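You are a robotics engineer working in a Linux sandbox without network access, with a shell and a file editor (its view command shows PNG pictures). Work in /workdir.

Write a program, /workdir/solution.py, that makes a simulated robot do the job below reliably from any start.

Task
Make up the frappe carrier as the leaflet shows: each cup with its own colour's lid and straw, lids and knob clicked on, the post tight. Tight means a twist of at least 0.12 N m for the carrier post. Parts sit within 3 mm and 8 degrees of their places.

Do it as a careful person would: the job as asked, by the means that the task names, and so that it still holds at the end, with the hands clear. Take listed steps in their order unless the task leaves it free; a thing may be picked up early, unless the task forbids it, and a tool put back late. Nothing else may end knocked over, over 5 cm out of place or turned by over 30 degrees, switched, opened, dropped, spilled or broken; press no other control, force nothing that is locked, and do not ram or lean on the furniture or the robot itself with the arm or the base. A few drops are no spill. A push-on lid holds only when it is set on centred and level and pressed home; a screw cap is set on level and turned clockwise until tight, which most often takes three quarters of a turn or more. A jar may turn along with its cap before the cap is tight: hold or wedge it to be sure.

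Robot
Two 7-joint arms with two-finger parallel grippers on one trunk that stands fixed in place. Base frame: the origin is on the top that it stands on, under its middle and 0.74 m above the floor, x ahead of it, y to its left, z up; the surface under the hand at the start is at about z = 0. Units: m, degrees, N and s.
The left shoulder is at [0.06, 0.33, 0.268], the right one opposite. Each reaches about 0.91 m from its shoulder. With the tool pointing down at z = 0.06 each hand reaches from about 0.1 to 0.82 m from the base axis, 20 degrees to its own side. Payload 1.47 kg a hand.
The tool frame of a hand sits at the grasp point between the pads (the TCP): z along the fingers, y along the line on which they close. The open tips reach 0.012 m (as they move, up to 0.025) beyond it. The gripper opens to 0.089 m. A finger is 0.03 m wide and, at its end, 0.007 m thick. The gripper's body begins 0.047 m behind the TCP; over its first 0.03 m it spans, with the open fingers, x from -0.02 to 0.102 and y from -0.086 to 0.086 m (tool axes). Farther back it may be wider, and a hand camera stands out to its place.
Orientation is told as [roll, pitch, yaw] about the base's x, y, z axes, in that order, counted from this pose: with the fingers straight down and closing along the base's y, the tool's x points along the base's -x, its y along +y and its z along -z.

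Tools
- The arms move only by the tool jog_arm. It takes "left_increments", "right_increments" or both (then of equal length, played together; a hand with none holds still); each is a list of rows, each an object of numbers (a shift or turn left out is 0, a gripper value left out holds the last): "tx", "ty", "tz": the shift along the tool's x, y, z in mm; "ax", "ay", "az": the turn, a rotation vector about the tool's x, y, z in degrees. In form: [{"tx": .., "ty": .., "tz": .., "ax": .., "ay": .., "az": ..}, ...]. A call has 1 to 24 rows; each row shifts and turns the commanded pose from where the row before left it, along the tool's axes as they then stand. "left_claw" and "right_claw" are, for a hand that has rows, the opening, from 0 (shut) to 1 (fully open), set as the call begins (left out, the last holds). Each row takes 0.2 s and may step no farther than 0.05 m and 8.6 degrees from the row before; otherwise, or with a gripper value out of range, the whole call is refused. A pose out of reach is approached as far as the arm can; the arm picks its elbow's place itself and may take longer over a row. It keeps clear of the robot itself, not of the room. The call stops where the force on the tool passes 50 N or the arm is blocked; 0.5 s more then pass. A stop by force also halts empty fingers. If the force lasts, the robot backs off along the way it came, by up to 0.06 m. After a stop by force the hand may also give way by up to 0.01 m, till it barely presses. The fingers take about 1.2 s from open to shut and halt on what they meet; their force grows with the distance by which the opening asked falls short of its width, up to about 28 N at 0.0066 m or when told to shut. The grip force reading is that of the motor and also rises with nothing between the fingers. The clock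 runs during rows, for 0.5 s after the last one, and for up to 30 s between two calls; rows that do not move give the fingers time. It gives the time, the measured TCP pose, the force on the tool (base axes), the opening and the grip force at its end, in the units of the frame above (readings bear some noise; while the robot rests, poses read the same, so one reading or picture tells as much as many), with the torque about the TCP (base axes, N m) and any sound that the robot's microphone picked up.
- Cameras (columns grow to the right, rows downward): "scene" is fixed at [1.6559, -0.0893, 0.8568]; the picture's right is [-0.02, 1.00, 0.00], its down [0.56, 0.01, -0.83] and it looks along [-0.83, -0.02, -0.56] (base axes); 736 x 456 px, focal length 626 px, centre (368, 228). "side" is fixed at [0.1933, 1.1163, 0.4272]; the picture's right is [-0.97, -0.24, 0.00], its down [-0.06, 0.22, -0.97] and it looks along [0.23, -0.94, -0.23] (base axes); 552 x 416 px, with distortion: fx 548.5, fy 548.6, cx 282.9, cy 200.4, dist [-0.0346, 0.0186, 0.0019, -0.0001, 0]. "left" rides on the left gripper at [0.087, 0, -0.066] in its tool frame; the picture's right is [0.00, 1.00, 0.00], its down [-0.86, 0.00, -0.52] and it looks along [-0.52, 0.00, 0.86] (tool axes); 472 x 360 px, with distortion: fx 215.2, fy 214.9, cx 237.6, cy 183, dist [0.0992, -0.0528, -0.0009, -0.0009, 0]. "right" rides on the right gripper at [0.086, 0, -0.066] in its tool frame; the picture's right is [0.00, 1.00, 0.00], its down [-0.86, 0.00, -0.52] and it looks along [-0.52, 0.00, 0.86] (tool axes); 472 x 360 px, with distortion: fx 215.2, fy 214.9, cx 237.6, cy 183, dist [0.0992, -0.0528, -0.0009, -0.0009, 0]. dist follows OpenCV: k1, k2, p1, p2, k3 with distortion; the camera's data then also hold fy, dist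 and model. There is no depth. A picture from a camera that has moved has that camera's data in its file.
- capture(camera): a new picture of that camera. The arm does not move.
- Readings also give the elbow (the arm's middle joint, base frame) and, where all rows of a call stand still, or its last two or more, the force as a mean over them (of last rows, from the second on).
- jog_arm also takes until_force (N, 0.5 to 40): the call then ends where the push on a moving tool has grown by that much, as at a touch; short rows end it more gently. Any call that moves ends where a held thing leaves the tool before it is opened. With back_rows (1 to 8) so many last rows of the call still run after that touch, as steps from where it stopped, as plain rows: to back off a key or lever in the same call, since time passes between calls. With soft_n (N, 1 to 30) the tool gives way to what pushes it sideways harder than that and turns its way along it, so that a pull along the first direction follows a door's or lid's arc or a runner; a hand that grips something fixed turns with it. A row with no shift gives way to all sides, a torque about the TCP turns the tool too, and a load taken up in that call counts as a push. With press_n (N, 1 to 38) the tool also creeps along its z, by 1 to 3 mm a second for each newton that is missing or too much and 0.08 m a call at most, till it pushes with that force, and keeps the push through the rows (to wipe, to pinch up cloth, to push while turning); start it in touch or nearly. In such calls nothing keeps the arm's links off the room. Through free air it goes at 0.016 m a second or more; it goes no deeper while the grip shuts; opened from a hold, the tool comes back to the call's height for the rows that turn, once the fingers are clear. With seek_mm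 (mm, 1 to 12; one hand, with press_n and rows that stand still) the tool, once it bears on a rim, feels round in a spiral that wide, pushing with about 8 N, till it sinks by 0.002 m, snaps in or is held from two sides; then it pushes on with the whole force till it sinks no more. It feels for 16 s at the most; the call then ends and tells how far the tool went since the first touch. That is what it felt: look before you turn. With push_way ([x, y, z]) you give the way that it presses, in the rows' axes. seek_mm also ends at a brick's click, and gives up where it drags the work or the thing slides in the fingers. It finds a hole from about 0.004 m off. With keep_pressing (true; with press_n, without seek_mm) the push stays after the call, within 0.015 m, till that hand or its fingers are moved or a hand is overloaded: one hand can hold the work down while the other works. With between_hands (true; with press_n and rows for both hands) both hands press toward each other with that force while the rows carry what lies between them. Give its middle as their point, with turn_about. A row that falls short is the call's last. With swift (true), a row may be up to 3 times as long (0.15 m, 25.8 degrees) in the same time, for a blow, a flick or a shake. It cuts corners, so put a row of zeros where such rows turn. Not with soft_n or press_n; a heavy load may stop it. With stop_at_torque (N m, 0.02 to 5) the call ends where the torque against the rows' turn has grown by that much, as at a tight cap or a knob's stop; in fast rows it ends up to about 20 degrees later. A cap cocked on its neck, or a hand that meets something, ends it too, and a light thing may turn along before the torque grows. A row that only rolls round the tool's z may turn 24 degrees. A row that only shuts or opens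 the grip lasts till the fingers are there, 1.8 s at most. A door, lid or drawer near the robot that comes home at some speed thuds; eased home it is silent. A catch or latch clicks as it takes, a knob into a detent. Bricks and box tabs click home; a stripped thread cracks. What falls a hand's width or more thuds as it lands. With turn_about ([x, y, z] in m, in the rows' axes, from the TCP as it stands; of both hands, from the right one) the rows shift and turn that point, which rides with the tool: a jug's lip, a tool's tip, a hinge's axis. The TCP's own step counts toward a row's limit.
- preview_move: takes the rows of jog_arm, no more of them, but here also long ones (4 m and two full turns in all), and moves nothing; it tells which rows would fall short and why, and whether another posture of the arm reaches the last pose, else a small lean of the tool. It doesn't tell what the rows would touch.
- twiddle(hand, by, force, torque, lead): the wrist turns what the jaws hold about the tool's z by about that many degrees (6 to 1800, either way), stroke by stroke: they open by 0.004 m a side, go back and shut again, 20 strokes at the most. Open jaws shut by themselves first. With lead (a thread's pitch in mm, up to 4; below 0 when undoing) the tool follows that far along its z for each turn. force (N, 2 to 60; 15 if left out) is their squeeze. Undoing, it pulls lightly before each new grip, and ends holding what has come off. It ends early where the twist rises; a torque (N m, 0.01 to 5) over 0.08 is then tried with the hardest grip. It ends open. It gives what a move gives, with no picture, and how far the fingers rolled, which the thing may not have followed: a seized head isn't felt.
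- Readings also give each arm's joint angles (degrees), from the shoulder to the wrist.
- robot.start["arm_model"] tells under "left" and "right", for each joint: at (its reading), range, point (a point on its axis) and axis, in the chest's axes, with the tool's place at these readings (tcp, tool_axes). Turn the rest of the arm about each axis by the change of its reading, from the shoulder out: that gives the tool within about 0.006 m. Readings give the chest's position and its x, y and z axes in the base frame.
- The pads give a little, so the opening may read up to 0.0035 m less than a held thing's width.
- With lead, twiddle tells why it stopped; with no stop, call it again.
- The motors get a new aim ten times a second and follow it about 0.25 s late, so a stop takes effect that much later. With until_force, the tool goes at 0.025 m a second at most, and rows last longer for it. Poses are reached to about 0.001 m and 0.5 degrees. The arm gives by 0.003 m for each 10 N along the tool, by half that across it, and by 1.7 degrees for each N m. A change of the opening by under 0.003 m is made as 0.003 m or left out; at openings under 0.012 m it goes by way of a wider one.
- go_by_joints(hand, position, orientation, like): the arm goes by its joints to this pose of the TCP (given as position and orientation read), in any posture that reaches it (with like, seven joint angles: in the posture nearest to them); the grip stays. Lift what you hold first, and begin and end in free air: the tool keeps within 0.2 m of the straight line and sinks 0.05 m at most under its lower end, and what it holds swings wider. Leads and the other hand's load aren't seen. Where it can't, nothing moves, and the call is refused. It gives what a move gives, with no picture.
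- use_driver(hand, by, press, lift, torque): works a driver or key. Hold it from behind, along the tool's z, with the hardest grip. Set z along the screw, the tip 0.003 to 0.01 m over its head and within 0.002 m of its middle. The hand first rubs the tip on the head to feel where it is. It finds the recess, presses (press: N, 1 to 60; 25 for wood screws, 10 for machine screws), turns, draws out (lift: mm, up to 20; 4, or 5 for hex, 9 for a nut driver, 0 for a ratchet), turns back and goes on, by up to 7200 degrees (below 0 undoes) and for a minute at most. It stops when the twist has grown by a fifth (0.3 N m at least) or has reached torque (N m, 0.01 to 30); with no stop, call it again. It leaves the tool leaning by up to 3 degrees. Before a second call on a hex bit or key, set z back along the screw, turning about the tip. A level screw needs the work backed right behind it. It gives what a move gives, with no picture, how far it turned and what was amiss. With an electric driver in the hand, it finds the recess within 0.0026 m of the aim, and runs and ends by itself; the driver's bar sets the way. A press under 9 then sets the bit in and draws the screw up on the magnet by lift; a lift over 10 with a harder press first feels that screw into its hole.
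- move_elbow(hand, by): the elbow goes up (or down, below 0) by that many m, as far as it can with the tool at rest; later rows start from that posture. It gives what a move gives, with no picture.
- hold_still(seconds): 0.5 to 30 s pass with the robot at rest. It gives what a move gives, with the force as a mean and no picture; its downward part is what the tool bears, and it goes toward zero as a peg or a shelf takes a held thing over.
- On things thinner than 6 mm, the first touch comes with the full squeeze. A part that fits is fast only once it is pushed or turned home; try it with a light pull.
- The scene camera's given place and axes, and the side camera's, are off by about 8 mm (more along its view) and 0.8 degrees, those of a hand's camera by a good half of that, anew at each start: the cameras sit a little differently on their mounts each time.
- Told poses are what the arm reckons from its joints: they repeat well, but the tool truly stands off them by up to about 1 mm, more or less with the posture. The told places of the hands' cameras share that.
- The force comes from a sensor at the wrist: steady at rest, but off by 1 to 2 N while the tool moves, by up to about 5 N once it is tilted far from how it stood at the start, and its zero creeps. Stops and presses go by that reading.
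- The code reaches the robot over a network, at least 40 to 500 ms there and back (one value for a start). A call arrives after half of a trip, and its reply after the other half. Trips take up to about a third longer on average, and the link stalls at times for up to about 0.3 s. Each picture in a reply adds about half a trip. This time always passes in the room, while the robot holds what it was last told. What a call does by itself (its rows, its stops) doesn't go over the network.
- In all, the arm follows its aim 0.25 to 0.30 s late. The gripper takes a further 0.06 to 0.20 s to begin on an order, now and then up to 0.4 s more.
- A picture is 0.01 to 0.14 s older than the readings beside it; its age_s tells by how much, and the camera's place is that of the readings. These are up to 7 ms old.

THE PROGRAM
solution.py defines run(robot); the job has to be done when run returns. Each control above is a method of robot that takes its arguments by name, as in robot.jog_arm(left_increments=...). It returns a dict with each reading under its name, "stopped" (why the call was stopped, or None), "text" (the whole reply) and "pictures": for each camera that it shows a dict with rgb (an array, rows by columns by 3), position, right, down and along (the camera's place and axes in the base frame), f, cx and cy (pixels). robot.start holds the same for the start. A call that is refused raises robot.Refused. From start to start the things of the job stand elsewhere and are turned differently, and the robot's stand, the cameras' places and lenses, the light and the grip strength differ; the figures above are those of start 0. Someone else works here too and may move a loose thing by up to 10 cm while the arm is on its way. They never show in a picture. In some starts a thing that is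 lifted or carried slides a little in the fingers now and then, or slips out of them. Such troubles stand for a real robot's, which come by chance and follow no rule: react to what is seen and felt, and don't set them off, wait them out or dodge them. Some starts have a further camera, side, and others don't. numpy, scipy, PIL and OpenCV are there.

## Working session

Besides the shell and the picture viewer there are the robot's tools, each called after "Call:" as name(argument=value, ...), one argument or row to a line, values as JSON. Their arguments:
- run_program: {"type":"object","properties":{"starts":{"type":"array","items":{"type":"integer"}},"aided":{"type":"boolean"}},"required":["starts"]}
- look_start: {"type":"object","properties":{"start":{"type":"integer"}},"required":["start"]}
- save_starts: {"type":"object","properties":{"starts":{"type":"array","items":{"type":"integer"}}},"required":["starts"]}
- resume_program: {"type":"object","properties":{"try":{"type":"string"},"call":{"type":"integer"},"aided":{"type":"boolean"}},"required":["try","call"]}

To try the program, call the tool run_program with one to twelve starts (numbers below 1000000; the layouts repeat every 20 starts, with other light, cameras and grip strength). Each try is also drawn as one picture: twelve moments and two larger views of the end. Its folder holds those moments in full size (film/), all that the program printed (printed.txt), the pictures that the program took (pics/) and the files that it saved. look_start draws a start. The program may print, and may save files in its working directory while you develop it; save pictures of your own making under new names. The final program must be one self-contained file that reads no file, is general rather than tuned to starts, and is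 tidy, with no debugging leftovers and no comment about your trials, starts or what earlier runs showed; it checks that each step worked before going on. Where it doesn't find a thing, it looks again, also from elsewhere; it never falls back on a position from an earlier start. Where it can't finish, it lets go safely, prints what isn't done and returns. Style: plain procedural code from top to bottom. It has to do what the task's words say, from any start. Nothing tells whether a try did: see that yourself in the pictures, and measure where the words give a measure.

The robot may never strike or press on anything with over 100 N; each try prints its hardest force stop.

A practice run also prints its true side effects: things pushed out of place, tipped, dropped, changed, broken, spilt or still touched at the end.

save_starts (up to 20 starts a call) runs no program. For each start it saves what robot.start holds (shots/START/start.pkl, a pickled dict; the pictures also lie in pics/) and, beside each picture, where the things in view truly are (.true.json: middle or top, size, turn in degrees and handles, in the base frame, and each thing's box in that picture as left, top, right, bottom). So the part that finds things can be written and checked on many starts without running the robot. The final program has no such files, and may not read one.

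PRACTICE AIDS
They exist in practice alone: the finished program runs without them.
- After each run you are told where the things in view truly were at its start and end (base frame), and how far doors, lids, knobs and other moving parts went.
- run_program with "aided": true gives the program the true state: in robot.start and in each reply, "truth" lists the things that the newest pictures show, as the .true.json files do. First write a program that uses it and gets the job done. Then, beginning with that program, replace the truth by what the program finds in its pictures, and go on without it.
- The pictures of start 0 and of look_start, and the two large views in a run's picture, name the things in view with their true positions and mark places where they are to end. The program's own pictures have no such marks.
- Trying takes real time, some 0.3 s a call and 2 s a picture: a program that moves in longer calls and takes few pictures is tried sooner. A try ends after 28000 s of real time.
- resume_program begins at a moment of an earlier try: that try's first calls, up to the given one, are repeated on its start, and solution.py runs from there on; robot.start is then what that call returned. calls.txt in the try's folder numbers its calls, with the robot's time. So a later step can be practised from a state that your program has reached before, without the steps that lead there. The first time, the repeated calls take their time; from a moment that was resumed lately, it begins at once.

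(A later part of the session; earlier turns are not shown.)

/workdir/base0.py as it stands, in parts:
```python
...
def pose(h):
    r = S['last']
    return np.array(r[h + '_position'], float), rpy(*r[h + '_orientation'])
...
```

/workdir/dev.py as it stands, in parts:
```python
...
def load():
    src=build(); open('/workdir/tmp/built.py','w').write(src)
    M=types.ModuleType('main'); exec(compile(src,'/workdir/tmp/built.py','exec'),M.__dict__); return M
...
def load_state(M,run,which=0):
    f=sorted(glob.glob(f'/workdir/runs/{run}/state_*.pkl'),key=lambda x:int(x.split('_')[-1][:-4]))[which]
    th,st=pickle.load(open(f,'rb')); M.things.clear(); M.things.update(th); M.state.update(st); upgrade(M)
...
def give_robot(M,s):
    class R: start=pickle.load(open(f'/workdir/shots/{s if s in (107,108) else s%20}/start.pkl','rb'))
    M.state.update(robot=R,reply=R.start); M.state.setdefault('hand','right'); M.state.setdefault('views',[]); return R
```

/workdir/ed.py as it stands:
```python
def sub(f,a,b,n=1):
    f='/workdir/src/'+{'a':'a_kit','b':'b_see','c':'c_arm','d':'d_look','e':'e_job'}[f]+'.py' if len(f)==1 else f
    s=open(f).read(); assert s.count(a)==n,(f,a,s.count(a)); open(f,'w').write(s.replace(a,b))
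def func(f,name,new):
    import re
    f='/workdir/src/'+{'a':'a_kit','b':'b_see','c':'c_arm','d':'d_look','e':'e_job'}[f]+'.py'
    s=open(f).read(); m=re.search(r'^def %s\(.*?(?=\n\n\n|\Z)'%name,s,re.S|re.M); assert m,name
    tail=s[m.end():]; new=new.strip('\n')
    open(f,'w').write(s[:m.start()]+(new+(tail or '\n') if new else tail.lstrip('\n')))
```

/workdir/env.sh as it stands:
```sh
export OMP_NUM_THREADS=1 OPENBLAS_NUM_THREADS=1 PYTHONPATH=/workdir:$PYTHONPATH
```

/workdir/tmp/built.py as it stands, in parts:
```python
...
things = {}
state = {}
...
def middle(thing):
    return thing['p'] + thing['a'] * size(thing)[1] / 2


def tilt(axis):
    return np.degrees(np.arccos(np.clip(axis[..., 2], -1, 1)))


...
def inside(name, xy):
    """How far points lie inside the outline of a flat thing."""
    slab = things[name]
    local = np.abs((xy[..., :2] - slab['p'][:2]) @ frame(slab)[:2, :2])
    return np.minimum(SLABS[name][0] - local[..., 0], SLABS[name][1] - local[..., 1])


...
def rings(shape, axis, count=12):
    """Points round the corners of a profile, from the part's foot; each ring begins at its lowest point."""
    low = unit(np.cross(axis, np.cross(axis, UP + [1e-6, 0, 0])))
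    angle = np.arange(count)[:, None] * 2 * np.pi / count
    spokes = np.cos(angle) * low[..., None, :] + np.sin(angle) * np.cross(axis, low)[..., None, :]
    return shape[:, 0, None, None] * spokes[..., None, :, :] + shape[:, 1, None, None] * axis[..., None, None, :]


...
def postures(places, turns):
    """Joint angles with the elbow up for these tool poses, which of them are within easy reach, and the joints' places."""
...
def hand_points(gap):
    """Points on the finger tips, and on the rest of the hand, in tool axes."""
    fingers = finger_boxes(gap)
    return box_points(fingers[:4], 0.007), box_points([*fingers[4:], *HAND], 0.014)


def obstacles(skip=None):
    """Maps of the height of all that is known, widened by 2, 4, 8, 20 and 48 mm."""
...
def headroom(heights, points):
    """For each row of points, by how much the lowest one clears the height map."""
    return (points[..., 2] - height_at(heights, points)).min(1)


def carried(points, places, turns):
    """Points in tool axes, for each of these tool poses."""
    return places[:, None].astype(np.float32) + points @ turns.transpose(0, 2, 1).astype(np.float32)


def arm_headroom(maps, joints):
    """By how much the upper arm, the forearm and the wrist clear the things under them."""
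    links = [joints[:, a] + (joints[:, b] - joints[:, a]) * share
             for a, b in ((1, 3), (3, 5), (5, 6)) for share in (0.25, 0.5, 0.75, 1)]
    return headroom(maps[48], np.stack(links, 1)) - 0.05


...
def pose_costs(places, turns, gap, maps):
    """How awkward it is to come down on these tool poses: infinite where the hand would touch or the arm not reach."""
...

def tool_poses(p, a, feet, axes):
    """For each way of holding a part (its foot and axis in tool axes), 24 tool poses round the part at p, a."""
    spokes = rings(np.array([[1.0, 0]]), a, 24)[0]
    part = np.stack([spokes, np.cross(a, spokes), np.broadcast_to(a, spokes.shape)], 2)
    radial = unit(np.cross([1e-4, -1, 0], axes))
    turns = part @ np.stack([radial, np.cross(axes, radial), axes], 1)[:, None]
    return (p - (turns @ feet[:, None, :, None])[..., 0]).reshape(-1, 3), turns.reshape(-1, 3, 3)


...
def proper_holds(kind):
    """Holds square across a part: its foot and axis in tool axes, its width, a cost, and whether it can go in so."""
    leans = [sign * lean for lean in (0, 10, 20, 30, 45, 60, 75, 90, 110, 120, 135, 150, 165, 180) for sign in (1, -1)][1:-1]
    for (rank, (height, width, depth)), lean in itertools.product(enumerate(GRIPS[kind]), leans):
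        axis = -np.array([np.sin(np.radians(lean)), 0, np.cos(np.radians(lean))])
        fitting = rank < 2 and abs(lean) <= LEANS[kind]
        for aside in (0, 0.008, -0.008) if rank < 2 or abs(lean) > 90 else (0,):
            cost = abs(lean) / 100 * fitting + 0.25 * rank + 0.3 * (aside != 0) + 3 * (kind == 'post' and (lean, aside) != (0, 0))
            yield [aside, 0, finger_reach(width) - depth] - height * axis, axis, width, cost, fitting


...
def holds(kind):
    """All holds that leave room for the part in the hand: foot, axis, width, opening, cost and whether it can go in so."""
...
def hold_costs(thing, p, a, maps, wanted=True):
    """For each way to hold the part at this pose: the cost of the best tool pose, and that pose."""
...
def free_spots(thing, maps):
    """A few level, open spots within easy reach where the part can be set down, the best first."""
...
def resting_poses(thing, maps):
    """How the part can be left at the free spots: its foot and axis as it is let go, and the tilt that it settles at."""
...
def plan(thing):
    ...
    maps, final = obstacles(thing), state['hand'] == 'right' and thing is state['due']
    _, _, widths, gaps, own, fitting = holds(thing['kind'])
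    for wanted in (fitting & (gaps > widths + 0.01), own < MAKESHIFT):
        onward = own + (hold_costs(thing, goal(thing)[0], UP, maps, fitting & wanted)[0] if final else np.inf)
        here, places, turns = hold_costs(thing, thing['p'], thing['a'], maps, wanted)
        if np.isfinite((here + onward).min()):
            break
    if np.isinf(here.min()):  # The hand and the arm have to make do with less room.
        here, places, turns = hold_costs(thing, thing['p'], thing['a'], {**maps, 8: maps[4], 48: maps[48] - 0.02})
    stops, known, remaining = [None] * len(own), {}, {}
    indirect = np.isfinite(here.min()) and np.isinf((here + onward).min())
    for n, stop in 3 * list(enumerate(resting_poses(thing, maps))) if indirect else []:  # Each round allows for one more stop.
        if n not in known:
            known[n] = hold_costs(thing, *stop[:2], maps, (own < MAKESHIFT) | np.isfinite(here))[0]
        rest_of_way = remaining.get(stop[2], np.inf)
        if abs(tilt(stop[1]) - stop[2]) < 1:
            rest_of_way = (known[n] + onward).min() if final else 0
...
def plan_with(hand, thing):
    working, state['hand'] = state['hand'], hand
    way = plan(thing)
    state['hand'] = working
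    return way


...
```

```bash
cd /workdir; for r in runs/014_* runs/015_* runs/017_* runs/020_*; do grep -nE "straw slipped|= study.*straw|straw:|FAILED.*straw|= bring.*straw" $r/log.txt | awk -v r=$r '/slipped/{f=1} f{print r, substr($0,1,190)} /= bring/{f=0}' ; done | sed 's/runs\///; s/  */ /g' | cut -c1-175 | head -120
```

```text
015_start43 1243: 622 1714.5 PRINT yellow straw: the yellow straw slipped out of the fingers
015_start43 1279: 641 1768.6 = study True yellow straw p [ 0.4457 -0.1201 0.0315] tilt 90.1 ERR [ 0.7 -0.7 -0.6] true tilt 90 m 0.72/1.0 v150 cpu 5.3
015_start43 1328: 666 1839.9 = bring None yellow straw p [ 0.5354 -0.1368 0.0184] tilt 0.1 ERR [ 1.3 0.3 -1.6] true tilt 0 cpu 30.9
015_start43 1349: 678 1868.6 PRINT green straw: the green straw slipped out of the fingers
015_start43 1387: 695 1920.9 = study True green straw p [0.2865 0.0263 0.0114] tilt 79.6 ERR [ 1.2 -0.1 -1.1] true tilt 79 m 0.80/0.8 v163 cpu 5.5
015_start43 1430: 720 1982.4 = study True green straw p [0.3613 0.1982 0.0107] tilt 89.9 ERR [ 0.8 0.8 -1.2] true tilt 90 m 0.82/1.0 v169 cpu 5.4
015_start43 1474: 743 2045.5 = bring None green straw p [ 0.4714 -0.0735 0.0189] tilt 0.2 ERR [ 1.2 -0.5 -1.1] true tilt 0 cpu 49.7
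015_start43 1635: 832 2298.3 PRINT blue straw: the blue straw slipped out of the fingers
015_start43 1670: 850 2349.0 = study True blue straw p [0.077 0.031 0.0036] tilt 90.4 ERR [ 0.5 0.1 -0.9] true tilt 90 m 0.74/1.0 v197 cpu 5.0
015_start43 1711: 868 2406.6 = study True blue straw p [0.077 0.0308 0.0036] tilt 90.3 ERR [ 0.5 -0.1 -0.9] true tilt 90 m 0.74/1.0 v203 cpu 5.2
015_start43 1713: 868 2406.6 PRINT blue straw: there is no way to take the blue straw
015_start43 1756: 888 2465.7 = study True blue straw p [0.0769 0.031 0.0031] tilt 90.2 ERR [ 0.5 0.1 -1.1] true tilt 90 m 0.73/1.0 v209 cpu 5.1
015_start43 1758: 888 2465.7 PRINT blue straw: there is no way to take the blue straw
015_start43 1764: 891 2474.6 FAILED blue straw
015_start44 1309: 652 1631.1 PRINT green straw: the green straw slipped out of the fingers
015_start44 1379: 684 1746.4 = study False green straw p [ 0.4477 -0.0787 0.0101] tilt 7.5 ERR [-382.3 -340.5 820.4] true tilt 90 m 0.30/0.5 v163 cpu 5.5
015_start44 1380: 684 1746.4 PRINT green straw: the green straw is nowhere to be seen
015_start44 1427: 709 1818.1 = study False green straw p [ 0.4953 -0.0499 0.0098] tilt 8.1 ERR [-339. -328.6 820.1] true tilt 90 m 0.38/0.6 v172 cpu 5.4
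015_start44 1450: 717 1862.8 = study False green straw p [ 0.4882 -0.0437 0.0105] tilt 9.6 ERR [-338.4 -327.2 820.4] true tilt 90 m 0.19/0.6 v175 cpu 5.7
015_start44 1451: 717 1862.8 PRINT green straw: the green straw is nowhere to be seen
015_start44 1500: 744 1938.2 = study False green straw p [ 0.4886 -0.045 0.0101] tilt 9.0 ERR [-338. -327.8 820.2] true tilt 90 m 0.20/0.6 v184 cpu 5.4
015_start44 1523: 752 1981.2 = study False green straw p [ 0.4907 -0.0461 0.0104] tilt 8.5 ERR [-337.6 -328.1 820.6] true tilt 90 m 0.34/0.6 v187 cpu 5.8
015_start44 1524: 752 1981.2 PRINT green straw: the green straw is nowhere to be seen
015_start44 1530: 755 1989.8 FAILED green straw
015_start44 1550: 767 2013.9 PRINT blue straw: the blue straw slipped out of the fingers
015_start44 1584: 784 2060.3 = study True blue straw p [ 0.181 -0.071 0.0036] tilt 90.0 ERR [ 0.3 -0.4 -0.4] true tilt 90 m 0.82/1.0 v195 cpu 6.0
015_start44 1625: 807 2117.5 = study True blue straw p [0.3577 0.1995 0.011 ] tilt 89.8 ERR [-0. 0.1 -0.7] true tilt 90 m 0.84/1.0 v201 cpu 5.8
015_start44 1672: 833 2189.0 = bring None blue straw p [ 0.4066 -0.1351 0.0197] tilt 0.1 ERR [-0.5 1.1 -0.3] true tilt 0 cpu 49.5
015_start45 1374: 678 1848.8 PRINT red straw: the red straw slipped out of the fingers
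015_start45 1411: 698 1900.9 = study True red straw p [ 0.2073 -0.0485 0.0151] tilt 93.7 ERR [-0.4 -1.2 1.3] true tilt 94 m 0.82/1.0 v184 cpu 5.5
015_start45 1453: 722 1962.2 = study True red straw p [0.2828 0.1958 0.0123] tilt 90.0 ERR [-0.1 -0.8 0.3] true tilt 90 m 0.84/1.0 v190 cpu 5.1
015_start45 1536: 786 2084.3 = bring None red straw p [ 0.4708 -0.2029 0.0185] tilt 0.2 ERR [ 0.8 -2.2 -1.5] true tilt 2 cpu 47.2
015_start45 1557: 798 2113.3 PRINT yellow straw: the yellow straw slipped out of the fingers
015_start45 1589: 814 2161.6 = study True yellow straw p [0.2755 0.0235 0.0127] tilt 80.5 ERR [-0.5 -1.3 1.2] true tilt 81 m 0.88/0.9 v203 cpu 5.6
015_start45 1631: 838 2217.1 = study True yellow straw p [0.3575 0.1967 0.0131] tilt 90.0 ERR [-0.5 -1.5 1.1] true tilt 90 m 0.88/1.0 v209 cpu 5.3
015_start45 1675: 861 2280.2 = bring None yellow straw p [ 0.534 -0.1389 0.0188] tilt 0.1 ERR [-0.1 -1.9 -1.2] true tilt 0 cpu 48.9
015_start45 1697: 874 2310.2 PRINT green straw: the green straw slipped out of the fingers
015_start45 1749: 897 2385.5 = study False green straw p [ 0.4411 -0.0529 0.0109] tilt 11.5 ERR [ 47.5 -53.2 55.4] true tilt 103 m 0.26/0.9 v225 cpu 5.2
015_start45 1801: 921 2490.2 = study False green straw p [ 0.4902 -0.0631 0.0101] tilt 0.0 ERR [108.2 -54.1 56.1] true tilt 103 m 0.27/0.4 v234 cpu 5.6
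015_start45 1802: 921 2490.2 PRINT green straw: the green straw is nowhere to be seen
015_start45 1852: 946 2566.7 = study True green straw p [ 0.4402 -0.0544 0.0467] tilt 103.1 ERR [ 0.1 -1. 0.7] true tilt 103 m 0.78/0.9 v243 cpu 5.3
015_start45 1893: 968 2623.4 = bring None green straw p [ 0.4697 -0.0749 0.018 ] tilt 0.1 ERR [-0.4 -1.9 -2. ] true tilt 0 cpu 116.9
015_start46 1148: 564 1542.8 PRINT red straw: the red straw slipped out of the fingers
015_start46 1184: 583 1592.0 = study True red straw p [ 0.4338 -0.1867 0.0115] tilt 90.3 ERR [ 0.5 0.9 -0.9] true tilt 90 m 0.86/0.6 v143 cpu 5.1
015_start46 1227: 605 1650.0 = bring None red straw p [ 0.5068 -0.1642 0.018 ] tilt 0.0 ERR [-0.2 1.8 -2. ] true tilt 1 cpu 33.7
015_start46 1248: 617 1680.1 PRINT yellow straw: the yellow straw slipped out of the fingers
015_start46 1303: 640 1759.8 = study True yellow straw p [ 0.6081 -0.1639 0.036 ] tilt 99.3 ERR [-0.1 0.5 -0.1] true tilt 99 m 0.82/1.0 v158 cpu 5.2
015_start46 1468: 769 2006.4 PRINT yellow straw: there is no free spot for the yellow straw
015_start46 1621: 892 2227.7 PRINT yellow straw: there is no free spot for the yellow straw
015_start46 1761:1002 2428.4 PRINT yellow straw: there is no free spot for the yellow straw
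015_start46 1904:1115 2635.6 PRINT yellow straw: there is no free spot for the yellow straw
015_start46 2039:1220 2829.6 PRINT yellow straw: there is no free spot for the yellow straw
015_start46 2158:1309 3000.4 PRINT yellow straw: there is no free spot for the yellow straw
015_start46 2170:1315 3017.4 = bring None yellow straw p [ 0.5743 -0.1097 0.0317] tilt 0.2 ERR [ 20.1 -33.6 -174.3] true tilt 1 cpu 123.7
015_start47 1144: 578 1474.5 PRINT red straw: the red straw slipped out of the fingers
015_start47 1179: 596 1524.0 = study True red straw p [ 0.3815 -0.3386 0.0042] tilt 90.2 ERR [ 0.1 0.5 -0.1] true tilt 90 m 0.76/1.0 v137 cpu 4.6
015_start47 1230: 626 1598.0 = study True red straw p [ 0.3294 -0.2033 0.0037] tilt 90.1 ERR [-1.6 0.1 -0.4] true tilt 90 m 0.79/1.0 v143 cpu 5.6
015_start47 1275: 654 1671.7 = study True red straw p [ 0.7113 -0.3084 0.0118] tilt 89.9 ERR [ 0.3 0.4 -0.2] true tilt 90 m 0.84/1.0 v149 cpu 5.0
015_start47 1388: 726 1826.0 = study True red straw p [ 0.7096 -0.3076 0.0122] tilt 90.1 ERR [0.6 0.6 0.1] true tilt 90 m 0.84/1.0 v158 cpu 5.2
015_start47 1433: 750 1888.0 = bring None red straw p [ 0.5052 -0.1663 0.0191] tilt 0.2 ERR [ 0.1 -0.5 -0.9] true tilt 0 cpu 80.9
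015_start47 1455: 763 1916.2 PRINT yellow straw: the yellow straw slipped out of the fingers
015_start47 1496: 783 1971.7 = study True yellow straw p [ 0.49 -0.088 0.0339] tilt 90.7 ERR [0.5 1.3 1. ] true tilt 90 m 0.68/1.0 v171 cpu 5.6
015_start47 1514: 791 1992.6 PRINT yellow straw: the arm was stopped: it fell short
015_start47 1522: 794 1997.7 PRINT yellow straw: the arm was stopped: it fell short
015_start47 1530: 797 2003.6 PRINT yellow straw: the arm was stopped: it fell short
015_start47 1538: 800 2008.5 PRINT yellow straw: the arm was stopped: it fell short
015_start47 1546: 803 2013.9 PRINT yellow straw: the arm was stopped: it fell short
015_start47 1554: 806 2019.2 PRINT yellow straw: the arm was stopped: it fell short
015_start47 1567: 813 2033.3 = bring None yellow straw p [ 0.4709 -0.0956 0.1426] tilt 90.5 ERR [-18.6 -6.7 109.9] true tilt 90 cpu 39.8
015_start47 1631: 846 2111.0 PRINT blue straw: the blue straw slipped out of the fingers
015_start47 1665: 863 2157.8 = study True blue straw p [ 0.2134 -0.0301 0.0041] tilt 90.0 ERR [-0.2 0.5 0.1] true tilt 90 m 0.86/1.0 v185 cpu 5.7
015_start47 1705: 885 2214.1 = study True blue straw p [0.3942 0.2331 0.0119] tilt 90.0 ERR [ 0.6 0.8 -0.1] true tilt 90 m 0.83/1.0 v191 cpu 6.1
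015_start47 1721: 894 2238.5 PRINT blue straw: the blue straw slipped out of the fingers
015_start47 1754: 910 2286.6 = study True blue straw p [0.385 0.2128 0.012 ] tilt 90.0 ERR [-0.3 0.5 0. ] true tilt 90 m 0.78/1.0 v199 cpu 5.7
015_start47 1803: 935 2358.4 = bring None blue straw p [ 0.4388 -0.0987 0.0201] tilt 0.1 ERR [0.7 1.4 0.1] true tilt 0 cpu 68.2
015_start50 1535: 802 2170.5 PRINT blue straw: the blue straw slipped out of the fingers
015_start50 1568: 818 2217.4 = study True blue straw p [0.2529 0.1445 0.0123] tilt 90.0 ERR [-0.9 -1.3 0.3] true tilt 90 m 0.82/1.0 v197 cpu 6.0
015_start50 1619: 845 2289.5 = bring None blue straw p [ 0.3698 -0.1024 0.0187] tilt 0.2 ERR [-0.3 -1.6 -1.3] true tilt 0 cpu 34.4
015_start53 1653: 820 2328.2 PRINT blue straw: the blue straw slipped out of the fingers
015_start53 1688: 838 2380.5 = study True blue straw p [ 0.2152 -0.0169 0.0131] tilt 93.5 ERR [-0.8 -0.3 0.6] true tilt 93 m 0.79/1.0 v226 cpu 5.5
015_start53 1730: 859 2438.4 = bring None blue straw p [ 0.4412 -0.099 0.0184] tilt 0.2 ERR [-1.8 2.2 -1.6] true tilt 1 cpu 29.7
015_start55 1160: 566 1513.8 PRINT red straw: the red straw slipped out of the fingers
015_start55 1200: 586 1567.3 = study True red straw p [ 0.3047 -0.2127 0.0106] tilt 0.0 ERR [-0.3 0.3 10.6] true tilt 0 m 0.65/1.0 v142 cpu 5.3
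015_start55 1249: 613 1631.7 = bring None red straw p [ 0.5052 -0.167 0.018 ] tilt 0.0 ERR [-0.8 -0.9 -2. ] true tilt 0 cpu 35.4
015_start55 1270: 625 1656.8 PRINT yellow straw: the yellow straw slipped out of the fingers
015_start55 1309: 641 1706.8 = study True yellow straw p [ 0.4119 -0.0715 0.0456] tilt 103.0 ERR [-0.6 -0.1 0.8] true tilt 77 m 0.80/0.9 v155 cpu 5.3
015_start55 1364: 673 1781.2 = bring None yellow straw p [ 0.5675 -0.103 0.018 ] tilt 0.1 ERR [ 0.4 0. -2. ] true tilt 179 cpu 39.4
015_start55 1429: 708 1858.9 PRINT blue straw: the blue straw slipped out of the fingers
015_start55 1464: 726 1907.3 = study True blue straw p [0.213 0.0853 0.0198] tilt 95.9 ERR [-0.6 0.3 0.1] true tilt 96 m 0.82/1.0 v173 cpu 5.1
015_start55 1506: 750 1963.3 = study True blue straw p [0.3701 0.2555 0.0114] tilt 89.8 ERR [-0.9 0.2 -0.4] true tilt 90 m 0.80/1.0 v179 cpu 5.1
015_start55 1552: 775 2032.9 = bring None blue straw p [ 0.4404 -0.1002 0.0198] tilt 0.1 ERR [-0.6 0.9 -0.2] true tilt 0 cpu 47.5
017_start73 1093: 541 1407.0 PRINT red straw: the red straw slipped out of the fingers
017_start73 1130: 561 1462.2 = study True red straw p [0.0885 0.0056 0.005 ] tilt 89.8 ERR [-0.4 -0.4 1.2] true tilt 90 m 0.72/1.0 v126 cpu 5.3
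017_start73 1195: 599 1573.2 = study True red straw p [ 0.1017 -0.0901 0.0036] tilt 90.1 ERR [-1.1 -0.4 -0.5] true tilt 90 m 0.79/1.0 v135 cpu 5.0
017_start73 1246: 630 1648.1 = bring None red straw p [ 0.5042 -0.1664 0.0179] tilt 0.1 ERR [-0.8 0.4 -2.1] true tilt 0 cpu 47.2
```

```bash
cd /workdir; head -5 runs/018_start102/calls.txt | cut -c1-300; grep -n -iE "short|stop|block" runs/018_start102/calls.txt | tail -30 | cut -c1-200; wc -l runs/018_start102/calls.txt; ./L 015_start47 780 813 | cut -c1-230
```

```text
1 1.5 s jog_arm
2 2.5 s jog_arm
3 6.9 s go_by_joints
4 10.8 s go_by_joints
5 10.9 s capture
843 runs/018_start102/calls.txt
 780 1962.4 > j 22 {'claw': 1.0} [0.5512,-0.0271,0.1897] [0.2,0.0,-75.1] gap 0.0889 F [0.5,-0.3,0.7] 
 781 1968.0 = look_at v170 
 781 1968.0 look_at [0.5642,-0.0729,0.0334] 0.2000
 782 1968.0 > j 12 {'claw': 1.0} [0.5971,-0.0385,0.1894] [0.1,-0.2,-134.9] gap 0.0889 F [0.5,0.0,0.6] 
 783 1971.7 = look_at v171 
 783 1971.7 = study True yellow straw p [ 0.49 -0.088 0.0339] tilt 90.7 ERR [0.5 1.3 1. ] tt 90 m 0.68/1.0 v171 cpu 5.6
 783 1971.7 = seek None yellow straw p [ 0.49 -0.088 0.0339] tilt 90.7 ERR [0.5 1.3 1. ] tt 90 cpu 16.4
 783 1971.7 = recover None cpu 16.4
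 783 1971.7 take yellow straw
 783 1971.7 = plan ([0.6296,-0.059,0.0485],..,0.0080,0.0220) yellow straw p [ 0.49 -0.088 0.0339] tilt 90.7 ERR [0.5 1.3 1. ] tt 90 
 784 1971.7 > j 10 {'claw': 0.25} [0.6298,-0.0584,0.1093] [0.1,-15.5,-168.3] gap 0.022 F [1.0,-0.1,1.2] 
 785 1980.1 = locate True yellow straw p [ 0.4896 -0.0889 0.0344] tilt 91.0 ERR [0. 0.4 1.1] tt 90 m 0.70/0.9 v172 
 785 1980.1 grip yellow straw [0.6292,-0.0598,0.0481]
 786 1980.1 > j 1 [0.6294,-0.0601,0.1026] [0.0,-16.0,-168.2] gap 0.022 F [0.5,-0.2,0.2] 
 787 1982.2 > j 9 {'uf': 5} [0.6286,-0.0594,0.06] [0.0,-16.0,-168.2] gap 0.022 F [0.5,0.0,0.5] 
 788 1984.6 > j 4 {'uf': 5} [0.6291,-0.0602,0.0489] [0.0,-16.0,-168.2] gap 0.022 F [0.7,0.0,0.4] 
 789 1986.0 > j 1 {'claw': 0.0} [0.6291,-0.0601,0.0489] [0.0,-16.0,-168.2] gap 0.0076 F [0.6,-0.1,0.5] 
 790 1987.5 = measure_grip 0.5374 yellow straw p [ 0.4898 -0.0888 0.029 ] tilt 91.0 held [-131.2 -0.4 58.3] -75.0 ERR [ 0.3 0.3 -4.3] tt 90 m 0.54/0.9 v173 
 790 1987.5 = grip None yellow straw p [ 0.4898 -0.0888 0.029 ] tilt 91.0 held [-131.2 -0.4 58.3] -75.0 ERR [ 0.3 0.3 -4.3] tt 90 
 790 1987.5 = take None yellow straw p [ 0.4898 -0.0888 0.029 ] tilt 91.0 held [-131.2 -0.4 58.3] -75.0 ERR [ 0.3 0.3 -4.3] tt 90 cpu 3.5
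 790 1987.5 put_in yellow straw
 790 1987.5 line_up yellow straw
 791 1987.5 > j 10 [0.6277,-0.0602,0.1948] [0.0,-16.0,-168.2] gap 0.0076 F [0.5,0.2,0.4] 
 791 1992.6 PRINT yellow straw: the arm was stopped: it fell short
 791 1992.6 recover
 792 1992.6 > hold_still {'seconds': 1} [0.6278,-0.0603,0.1946] [0.0,-16.0,-168.2] gap 0.0076 F [0.4,0.2,0.4] 
 793 1994.2 > j 5 [0.6265,-0.0613,0.2015] [0.0,-16.0,-168.2] gap 0.0076 F [0.4,0.1,0.5] 
 793 1995.3 = recover None 
 793 1995.3 put_in yellow straw
 793 1995.3 line_up yellow straw
 794 1995.3 > j 3 [0.6251,-0.0613,0.205] [0.0,-16.0,-168.2] gap 0.0076 F [0.6,0.4,0.6] 
 794 1997.7 PRINT yellow straw: the arm was stopped: it fell short
 794 1997.7 recover
 795 1997.7 > hold_still {'seconds': 1} [0.6251,-0.0613,0.2049] [0.0,-16.0,-168.2] gap 0.0076 F [0.7,0.2,0.5] 
 796 1999.3 > j 5 [0.6252,-0.0615,0.212] [0.0,-15.5,-168.6] gap 0.0076 F [2.0,2.2,-2.0] 
 796 2000.4 = recover None 
 796 2000.4 put_in yellow straw
 796 2000.4 line_up yellow straw
 797 2000.4 > j 3 [0.6245,-0.0617,0.2161] [-0.1,-15.3,-168.7] gap 0.0076 F [1.4,2.6,-2.5] 
 797 2003.6 PRINT yellow straw: the arm was stopped: it fell short
 797 2003.6 recover
 798 2003.6 > hold_still {'seconds': 1} [0.6242,-0.0618,0.2161] [-0.1,-15.4,-168.7] gap 0.0076 F [1.0,2.5,-2.2] 
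 799 2005.1 > j 5 [0.6231,-0.0618,0.2198] [0.0,-15.4,-168.6] gap 0.0076 F [2.3,2.2,-1.8] 
 799 2006.0 = recover None 
 799 2006.0 put_in yellow straw
 799 2006.0 line_up yellow straw
 800 2006.0 > j 2 [0.6223,-0.0623,0.2232] [-0.2,-15.4,-168.7] gap 0.0076 F [1.6,3.0,-1.8] 
 800 2008.5 PRINT yellow straw: the arm was stopped: it fell short
 800 2008.5 recover
 801 2008.5 > hold_still {'seconds': 1} [0.6221,-0.0623,0.2231] [-0.2,-15.5,-168.7] gap 0.0076 F [1.1,2.8,-1.9] 
 802 2010.1 > j 5 [0.6213,-0.0631,0.2268] [-0.2,-15.4,-168.7] gap 0.0076 F [1.5,2.9,-1.8] 
 802 2011.0 = recover None 
 802 2011.0 put_in yellow straw
 802 2011.0 line_up yellow straw
 803 2011.0 > j 2 [0.6188,-0.0641,0.2359] [-0.3,-15.3,-168.7] gap 0.0076 F [2.2,2.9,-0.7] 
 803 2013.9 PRINT yellow straw: the arm was stopped: it fell short
 803 2013.9 recover
 804 2013.9 > hold_still {'seconds': 1} [0.6183,-0.0646,0.2348] [0.0,-15.4,-168.6] gap 0.0076 F [0.3,1.6,-0.7] 
 805 2015.5 > j 4 [0.6173,-0.0646,0.2381] [-0.1,-15.4,-168.6] gap 0.0076 F [0.6,2.0,-1.0] 
 805 2016.3 = recover None 
 805 2016.3 put_in yellow straw
 805 2016.3 line_up yellow straw
 806 2016.3 > j 2 [0.6153,-0.0655,0.2445] [-0.1,-15.3,-168.6] gap 0.0076 F [1.5,2.3,-0.2] 
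 806 2019.2 PRINT yellow straw: the arm was stopped: it fell short
 806 2019.2 recover
 807 2019.2 > hold_still {'seconds': 1} [0.6148,-0.0659,0.244] [-0.1,-15.5,-168.5] gap 0.0076 F [1.3,1.9,0.2] 
 808 2020.8 > j 4 [0.6138,-0.0663,0.2471] [-0.1,-15.5,-168.6] gap 0.0076 F [0.9,2.0,-0.5] 
 808 2021.6 = recover None 
 808 2021.6 give_up
 808 2021.6 set_down yellow straw
 809 2021.6 > j 1 [0.6118,-0.0667,0.2539] [-0.1,-15.4,-168.5] gap 0.0076 F [-0.8,1.2,-1.0] 
 810 2025.0 > j 17 {'uf': 3} [0.6107,-0.0672,0.17] [0.1,-15.5,-168.4] gap 0.0076 F [0.5,1.8,1.5] 
 811 2029.0 > j 17 {'uf': 3} [0.6101,-0.0672,0.1637] [0.2,-15.5,-168.4] gap 0.0076 F [-0.1,1.1,0.3] STOP row 3 : touch
 812 2030.2 > j 1 {'claw': 0.25} [0.611,-0.0677,0.1648] [0.2,-15.4,-168.4] gap 0.0217 F [0.6,0.2,0.4] 
 813 2031.5 > j 6 [0.6104,-0.0676,0.2235] [0.2,-15.4,-168.4] gap 0.0217 F [0.6,0.0,0.2] 
 813 2033.3 = give_up None cpu 2.4
 813 2033.3 = bring None yellow straw p [ 0.4709 -0.0956 0.1426] tilt 90.5 ERR [-18.6 -6.7 109.9] tt 90 cpu 39.8
 813 2033.3 CHECKPOINT 813 yellow straw
 813 2033.3 FAILED yellow straw
 813 2033.3 bring green straw
 813 2033.3 take green straw
 813 2033.3 = plan ([0.2451,0.1162,0.165],..,0.0080,0.0220) green straw p [0.2451 0.1162 0.0102] tilt 0.0 ERR [0.1 1.2 0.2] tt 0 
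```

```bash
cd /workdir; . ./env.sh; awk '{printf "%s:%s:%s ", $1,$2,substr($4,1,4)}' runs/018_start102/calls.txt | tr ' ' '\n' | sed -n 640,800p | tr '\n' ' '; echo; ls runs/018_start102/pics | grep png | sort -n | tail -50 | tr '\n' ' '; cat tmp/sh.py
```

```text
640:1511.1:hold 641:1512.3:jog_ 642:1514.5:jog_ 643:1514.7:capt 644:1520.3:jog_ 645:1520.5:capt 646:1525.1:jog_ 647:1529.2:jog_ 648:1529.3:capt 649:1537.5:jog_ 650:1537.6:capt 651:1542.8:jog_ 652:1542.9:capt 653:1548.6:jog_ 654:1553.6:jog_ 655:1553.8:capt 656:1563.2:jog_ 657:1566.4:jog_ 658:1566.6:capt 659:1567.9:jog_ 660:1570.5:jog_ 661:1572.2:jog_ 662:1573.6:jog_ 663:1577.1:jog_ 664:1580.1:jog_ 665:1581.3:move 666:1583.0:jog_ 667:1583.1:capt 668:1584.9:jog_ 669:1587.4:jog_ 670:1588.6:jog_ 671:1590.5:jog_ 672:1593.3:jog_ 673:1593.5:capt 674:1598.3:jog_ 675:1598.5:capt 676:1603.5:jog_ 677:1607.9:jog_ 678:1608.1:capt 679:1616.2:jog_ 680:1620.1:jog_ 681:1620.2:capt 682:1621.4:jog_ 683:1624.1:jog_ 684:1625.6:jog_ 685:1627.1:jog_ 686:1630.2:jog_ 687:1632.2:jog_ 688:1633.8:hold 689:1635.1:jog_ 690:1639.1:jog_ 691:1639.3:capt 692:1643.7:jog_ 693:1647.3:jog_ 694:1647.5:capt 695:1653.2:jog_ 696:1658.2:jog_ 697:1658.3:capt 698:1665.9:jog_ 699:1669.1:jog_ 700:1669.2:capt 701:1674.0:jog_ 702:1674.2:capt 703:1678.4:jog_ 704:1682.2:jog_ 705:1683.5:move 706:1683.6:capt 707:1690.7:jog_ 708:1691.6:jog_ 709:1691.8:capt 710:1693.0:jog_ 711:1695.5:jog_ 712:1696.9:jog_ 713:1698.6:jog_ 714:1701.7:jog_ 715:1704.2:jog_ 716:1707.7:jog_ 717:1709.9:jog_ 718:1712.2:jog_ 719:1714.7:jog_ 720:1716.3:hold 721:1717.2:jog_ 722:1721.3:jog_ 723:1723.1:jog_ 724:1724.7:hold 725:1725.5:jog_ 726:1729.8:jog_ 727:1732.3:jog_ 728:1733.4:jog_ 729:1735.0:hold 730:1735.8:jog_ 731:1740.8:jog_ 732:1744.1:jog_ 733:1745.0:jog_ 734:1746.7:hold 735:1747.5:jog_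 736:1752.4:jog_ 737:1755.2:jog_ 738:1756.6:jog_ 739:1761.7:jog_ 740:1764.6:jog_ 741:1767.7:jog_ 742:1770.0:jog_ 743:1771.1:jog_ 744:1773.0:jog_ 745:1773.1:capt 746:1774.8:jog_ 747:1777.3:jog_ 748:1778.5:jog_ 749:1780.4:jog_ 750:1784.4:jog_ 751:1786.7:jog_ 752:1787.8:move 753:1790.2:jog_ 754:1791.3:jog_ 755:1791.5:capt 756:1792.7:jog_ 757:1795.1:jog_ 758:1796.7:jog_ 759:1798.2:jog_ 760:1800.0:jog_ 761:1802.8:jog_ 762:1807.8:jog_ 763:1809.7:jog_ 764:1811.1:jog_ 765:1811.2:capt 766:1815.8:jog_ 767:1817.1:jog_ 768:1819.7:jog_ 769:1824.4:jog_ 770:1826.5:jog_ 771:1827.8:jog_ 772:1829.8:jog_ 773:1829.9:capt 774:1835.4:jog_ 775:1835.5:capt 776:1836.7:jog_ 777:1839.4:jog_ 778:1841.0:jog_ 779:1842.2:jog_ 780:1844.1:jog_ 781:1846.9:jog_ 782:1851.2:jog_ 783:1855.2:jog_ 784:1857.0:jog_ 785:1858.4:jog_ 786:1858.5:capt 787:1863.1:jog_ 788:1864.3:jog_ 789:1867.0:jog_ 790:1871.6:jog_ 791:1873.8:jog_ 792:1875.0:jog_ 793:1877.7:jog_ 794:1877.8:capt 795:1881.6:jog_ 796:1881.8:capt 797:1887.0:jog_ 798:1887.2:capt 799:1892.7:jog_ 800:1897.8:jog_ 
614_right.png 619_right.png 624_right.png 630_right.png 635_right.png 641_right.png 651_right.png 653_right.png 655_right.png 659_right.png 661_right.png 672_right.png 680_right.png 682_right.png 693_right.png 696_right.png 699_right.png 701_right.png 703_right.png 706_right.png 709_right.png 718_right.png 724_right.png 726_right.png 730_right.png 733_right.png 743_right.png 746_right.png 749_right.png 752_right.png 754_right.png 758_right.png 762_right.png 798_right.png 809_right.png 819_right.png 827_right.png 829_right.png 840_right.png 849_right.png 851_right.png 853_right.png 857_right.png 860_right.png 875_right.png 880_right.png 888_right.png 892_right.png 894_right.png 897_right.png # sh.py run n1 n2 ... : sheet of raw pictures
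from dev import *
run=sys.argv[1]; ims=[]
for n in map(int,sys.argv[2:]):
    im=pic_of(run,n)['rgb'][:,:,::-1].copy(); im=cv2.resize(im,(708,540),interpolation=cv2.INTER_CUBIC); cv2.putText(im,str(n),(5,20),0,0.7,(0,255,255),2); ims.append(im)
while len(ims)%2: ims.append(ims[0]*0)
cv2.imwrite('/workdir/tmp/o.png',np.vstack([np.hstack(ims[i:i+2]) for i in range(0,len(ims),2)]))
```

```bash
cd /workdir; . ./env.sh; cat > tmp/mc2.py <<'E'
from dev import *
M=load()
cases=[o for p in (0,1) for o in pickle.load(open(f'tmp/mc1_{p}.pkl','rb')) if not o[4][1]]
for run,name,p,a,w in cases:
    s=int(run.split('start')[1]); load_state(M,run,-3); give_robot(M,s); M.state.update(barred=[],hand='right')
    t=M.things[name]; t['p'],t['a']=p,a; M.state['due']=t
    print(run,M.middle(t).round(3),a.round(2))
    for hand in('right','left'):
        M.state['hand']=hand; maps=M.obstacles(t)
        feet,axes,w,gaps,own,fit=M.holds('straw')
        places,turns=M.tool_poses(t['p'],t['a'],feet,axes)
        ok=np.flatnonzero((turns[:,2,2]<0.04)&(np.abs(turns[:,2,1])<0.75))
        ht=np.zeros(len(ok)); hb=ht.copy()
        for g in np.unique(gaps):
            m=gaps[ok//24]==g; tips,body=M.hand_points(round(float(g),3))
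            ht[m]=M.headroom(maps[2],M.carried(tips,places[ok][m],turns[ok][m])); hb[m]=M.headroom(maps[4],M.carried(body,places[ok][m],turns[ok][m]))
        k=ok[(ht>=-0.001)&(hb>=0.005)]; o=''
        if len(k):
            joints,easy,pts=M.postures(places[k],turns[k]); room=M.arm_headroom(maps,pts)
            o=f'easy {easy.sum()} room {(easy&(room>-0.02)).sum()}'
            c=M.hold_costs(t,t['p'],t['a'],{**maps,8:maps[4],48:maps[48]-0.02})[0]; o+=f' here {np.isfinite(c).sum()} stops {len(M.resting_poses(t,maps))} spots {len(M.free_spots(t,maps))}'
        print('   ',hand,len(ok),'tips',(ht>=-0.001).sum(),'body',len(k),o)
E
python3 tmp/mc2.py
```

```text
017_start61 [0.131 0.101 0.012] [ 0.89 -0.46  0.  ]
    right 8862 tips 8 body 4 easy 4 room 0 here 0 stops 18 spots 3
    left 8862 tips 8 body 4 easy 0 room 0 here 0 stops 18 spots 3
017_start64 [ 0.357 -0.036  0.012] [0.64 0.77 0.  ]
    right 8862 tips 0 body 0 
    left 8862 tips 0 body 0 
017_start78 [0.463 0.007 0.012] [ 0.79 -0.61  0.  ]
    right 8862 tips 0 body 0 
    left 8862 tips 0 body 0 
017_start62 [0.394 0.007 0.012] [0.6 0.8 0. ]
    right 8862 tips 0 body 0 
    left 8862 tips 0 body 0 
017_start62 [0.12  0.067 0.004] [-0.73  0.68  0.  ]
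    right 8862 tips 4 body 4 easy 4 room 0 here 0 stops 18 spots 3
    left 8862 tips 4 body 4 easy 0 room 0 here 0 stops 14 spots 3
017_start66 [0.048 0.239 0.004] [0.83 0.55 0.  ]
    right 8862 tips 0 body 0 
    left 8862 tips 64 body 54 easy 0 room 0 here 0 stops 14 spots 3
017_start73 [ 0.346 -0.071  0.012] [ 0.62 -0.79  0.  ]
    right 8862 tips 0 body 0 
    left 8862 tips 0 body 0 
017_start73 [ 0.384 -0.016  0.012] [-0.7  -0.71  0.  ]
    right 8862 tips 0 body 0 
    left 8862 tips 0 body 0 
017_start75 [ 0.383 -0.103  0.012] [ 0.7  -0.72  0.  ]
    right 8862 tips 0 body 0 
    left 8862 tips 0 body 0 
017_start77 [0.116 0.199 0.008] [0.99 0.1  0.  ]
    right 8862 tips 424 body 6 easy 6 room 6 here 6 stops 18 spots 3
    left 8862 tips 462 body 305 easy 0 room 0 here 0 stops 14 spots 3
017_start79 [0.112 0.177 0.012] [0.29 0.96 0.  ]
    right 8862 tips 29 body 0 
    left 8862 tips 125 body 92 easy 0 room 0 here 0 stops 12 spots 3
```

```bash
cd /workdir; . ./env.sh; cp -r src tmp/src_ctx13; python3 - <<'E'
from ed import *
sub('e',"""        for aside in (0, 0.008, -0.008) if rank < 2 or abs(lean) > 90 else (0,):
            cost = abs(lean) / 100 * fitting + 0.25 * rank + 0.3 * (aside != 0) + 3 * (kind == 'post' and (lean, aside) != (0, 0))
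""","""        asides = [0, 0.008, -0.008] if rank < 2 or abs(lean) > 90 else [0]
        if kind == 'straw' and rank and 0 < abs(abs(lean) - 90) < 50:  # Where it lies, a leaning hand takes it with the pads' corners.
            asides.append(0.014 * -np.sign(axis[0] * axis[2]))
        for aside in asides:
            cost = abs(lean) / 100 * fitting + 0.25 * rank + 38 * abs(aside) + 3 * (kind == 'post' and (lean, aside) != (0, 0))
""")
sub('c','''def tool_poses(p, a, feet, axes):
    """For each way of holding a part (its foot and axis in tool axes), 24 tool poses round the part at p, a."""
    spokes = rings(np.array([[1.0, 0]]), a, 24)[0]''','''def tool_poses(p, a, feet, axes, count=24):
    """For each way of holding a part (its foot and axis in tool axes), so many tool poses round the part at p, a."""
    spokes = rings(np.array([[1.0, 0]]), a, count)[0]''')
func('e','hold_costs','''def hold_costs(thing, p, a, maps, wanted=True, count=24):
    """For each way to hold the part at this pose: the cost of the best of so many tool poses round it, and that pose."""
    feet, axes, _, gaps, _, _ = holds(thing['kind'])
    places, turns = tool_poses(p, a, feet, axes, count)
    costs = np.full(len(places), np.inf)
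    for gap in np.unique(gaps[np.broadcast_to(wanted, len(gaps))]):
        chosen = np.repeat(wanted & (gaps == gap), count)
        costs[chosen] = pose_costs(places[chosen], turns[chosen], gap, maps)
    best = np.arange(len(feet)) * count + costs.reshape(-1, count).argmin(1)
    return costs[best], places[best], turns[best]
''')
sub('e',"{**maps, 8: maps[4], 48: maps[48] - 0.02})","{**maps, 8: maps[4], 48: maps[48] - 0.02}, count=72)")
E
cat > tmp/mc3.py <<'E'
from dev import *
M=load()
cases=[o for p in (0,1) for o in pickle.load(open(f'tmp/mc1_{p}.pkl','rb')) if not o[4][0]]
cases+=[('020_start107','red straw',*pickle.load(open('tmp/straw107.pkl','rb')),0)]
for run,name,p,a,w in cases+[('015_start43','blue straw',None,None,0)]:
    s=int(run.split('start')[1]); load_state(M,run,{107:-5,43:-1}.get(s,-3)); give_robot(M,s); M.state.update(barred=[],hand='right',fixtures=M.STAND)
    t=M.things[name]; M.state['due']=t; t['placed']=False
    if p is not None: t['p'],t['a']=p,a
    o=''; t0=time.time()
    for hand in('right','left'):
        w=M.plan_with(hand,t)
        if w: o=f"{hand} {w[0].round(3)} lean {M.tilt(-w[1][:,2]):.0f} roll {w[1][2,1]:.2f} gap {w[3]:.3f} stop {w[4] is not None}"; break
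    print(run,M.middle(t).round(3),t['a'].round(2),'carrier %.3f'%M.inside('carrier',M.middle(t)),o,'%.1fs'%(time.time()-t0))
E
python3 tmp/mc3.py
```

```text
017_start61 [0.131 0.101 0.012] [ 0.89 -0.46  0.  ] carrier -0.220 right [0.077 0.132 0.033] lean 5 roll 0.09 gap 0.015 stop True 2.9s
017_start64 [ 0.357 -0.036  0.012] [0.64 0.77 0.  ] carrier -0.011  2.9s
017_start64 [0.17  0.086 0.012] [ 0.24 -0.97  0.  ] carrier -0.229 right [0.189 0.017 0.033] lean 5 roll 0.09 gap 0.015 stop False 3.1s
017_start78 [0.463 0.007 0.012] [ 0.79 -0.61  0.  ] carrier -0.014  2.5s
017_start62 [0.394 0.007 0.012] [0.6 0.8 0. ] carrier -0.016 right [0.43  0.058 0.033] lean 5 roll 0.09 gap 0.015 stop False 1.9s
017_start62 [0.12  0.067 0.004] [-0.73  0.68  0.  ] carrier -0.252 right [0.07  0.114 0.029] lean 20 roll -0.00 gap 0.022 stop True 1.7s
017_start66 [0.048 0.239 0.004] [0.83 0.55 0.  ] carrier -0.428  2.9s
017_start73 [ 0.136 -0.201  0.004] [-0.15 -0.99  0.  ] carrier -0.244 right [ 0.14  -0.172  0.029] lean 20 roll -0.00 gap 0.022 stop True 1.9s
017_start73 [ 0.346 -0.071  0.012] [ 0.62 -0.79  0.  ] carrier -0.004 right [ 0.324 -0.043  0.033] lean 0 roll -0.00 gap 0.022 stop True 1.6s
017_start73 [ 0.384 -0.016  0.012] [-0.7  -0.71  0.  ] carrier -0.006  3.0s
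017_start75 [ 0.383 -0.103  0.012] [ 0.7  -0.72  0.  ] carrier -0.005  2.7s
017_start77 [ 0.131 -0.165  0.004] [-0.96 -0.27  0.  ] carrier -0.177 right [ 0.125 -0.166  0.029] lean 20 roll -0.00 gap 0.022 stop True 1.7s
017_start77 [ 0.197 -0.231  0.004] [ 0.98 -0.22  0.  ] carrier -0.176 right [ 0.223 -0.237  0.028] lean 15 roll -0.00 gap 0.022 stop True 1.9s
017_start77 [0.116 0.199 0.008] [0.99 0.1  0.  ] carrier -0.349 right [0.15  0.203 0.034] lean 30 roll -0.00 gap 0.022 stop True 1.9s
017_start79 [0.112 0.177 0.012] [0.29 0.96 0.  ] carrier -0.286  3.0s
020_start107 [ 0.418 -0.345  0.004] [-0.93  0.37 -0.01] carrier -0.153  2.5s
015_start43 [ 0.073 -0.044  0.003] [-0.05 -1.   -0.01] carrier -0.206  2.6s
```

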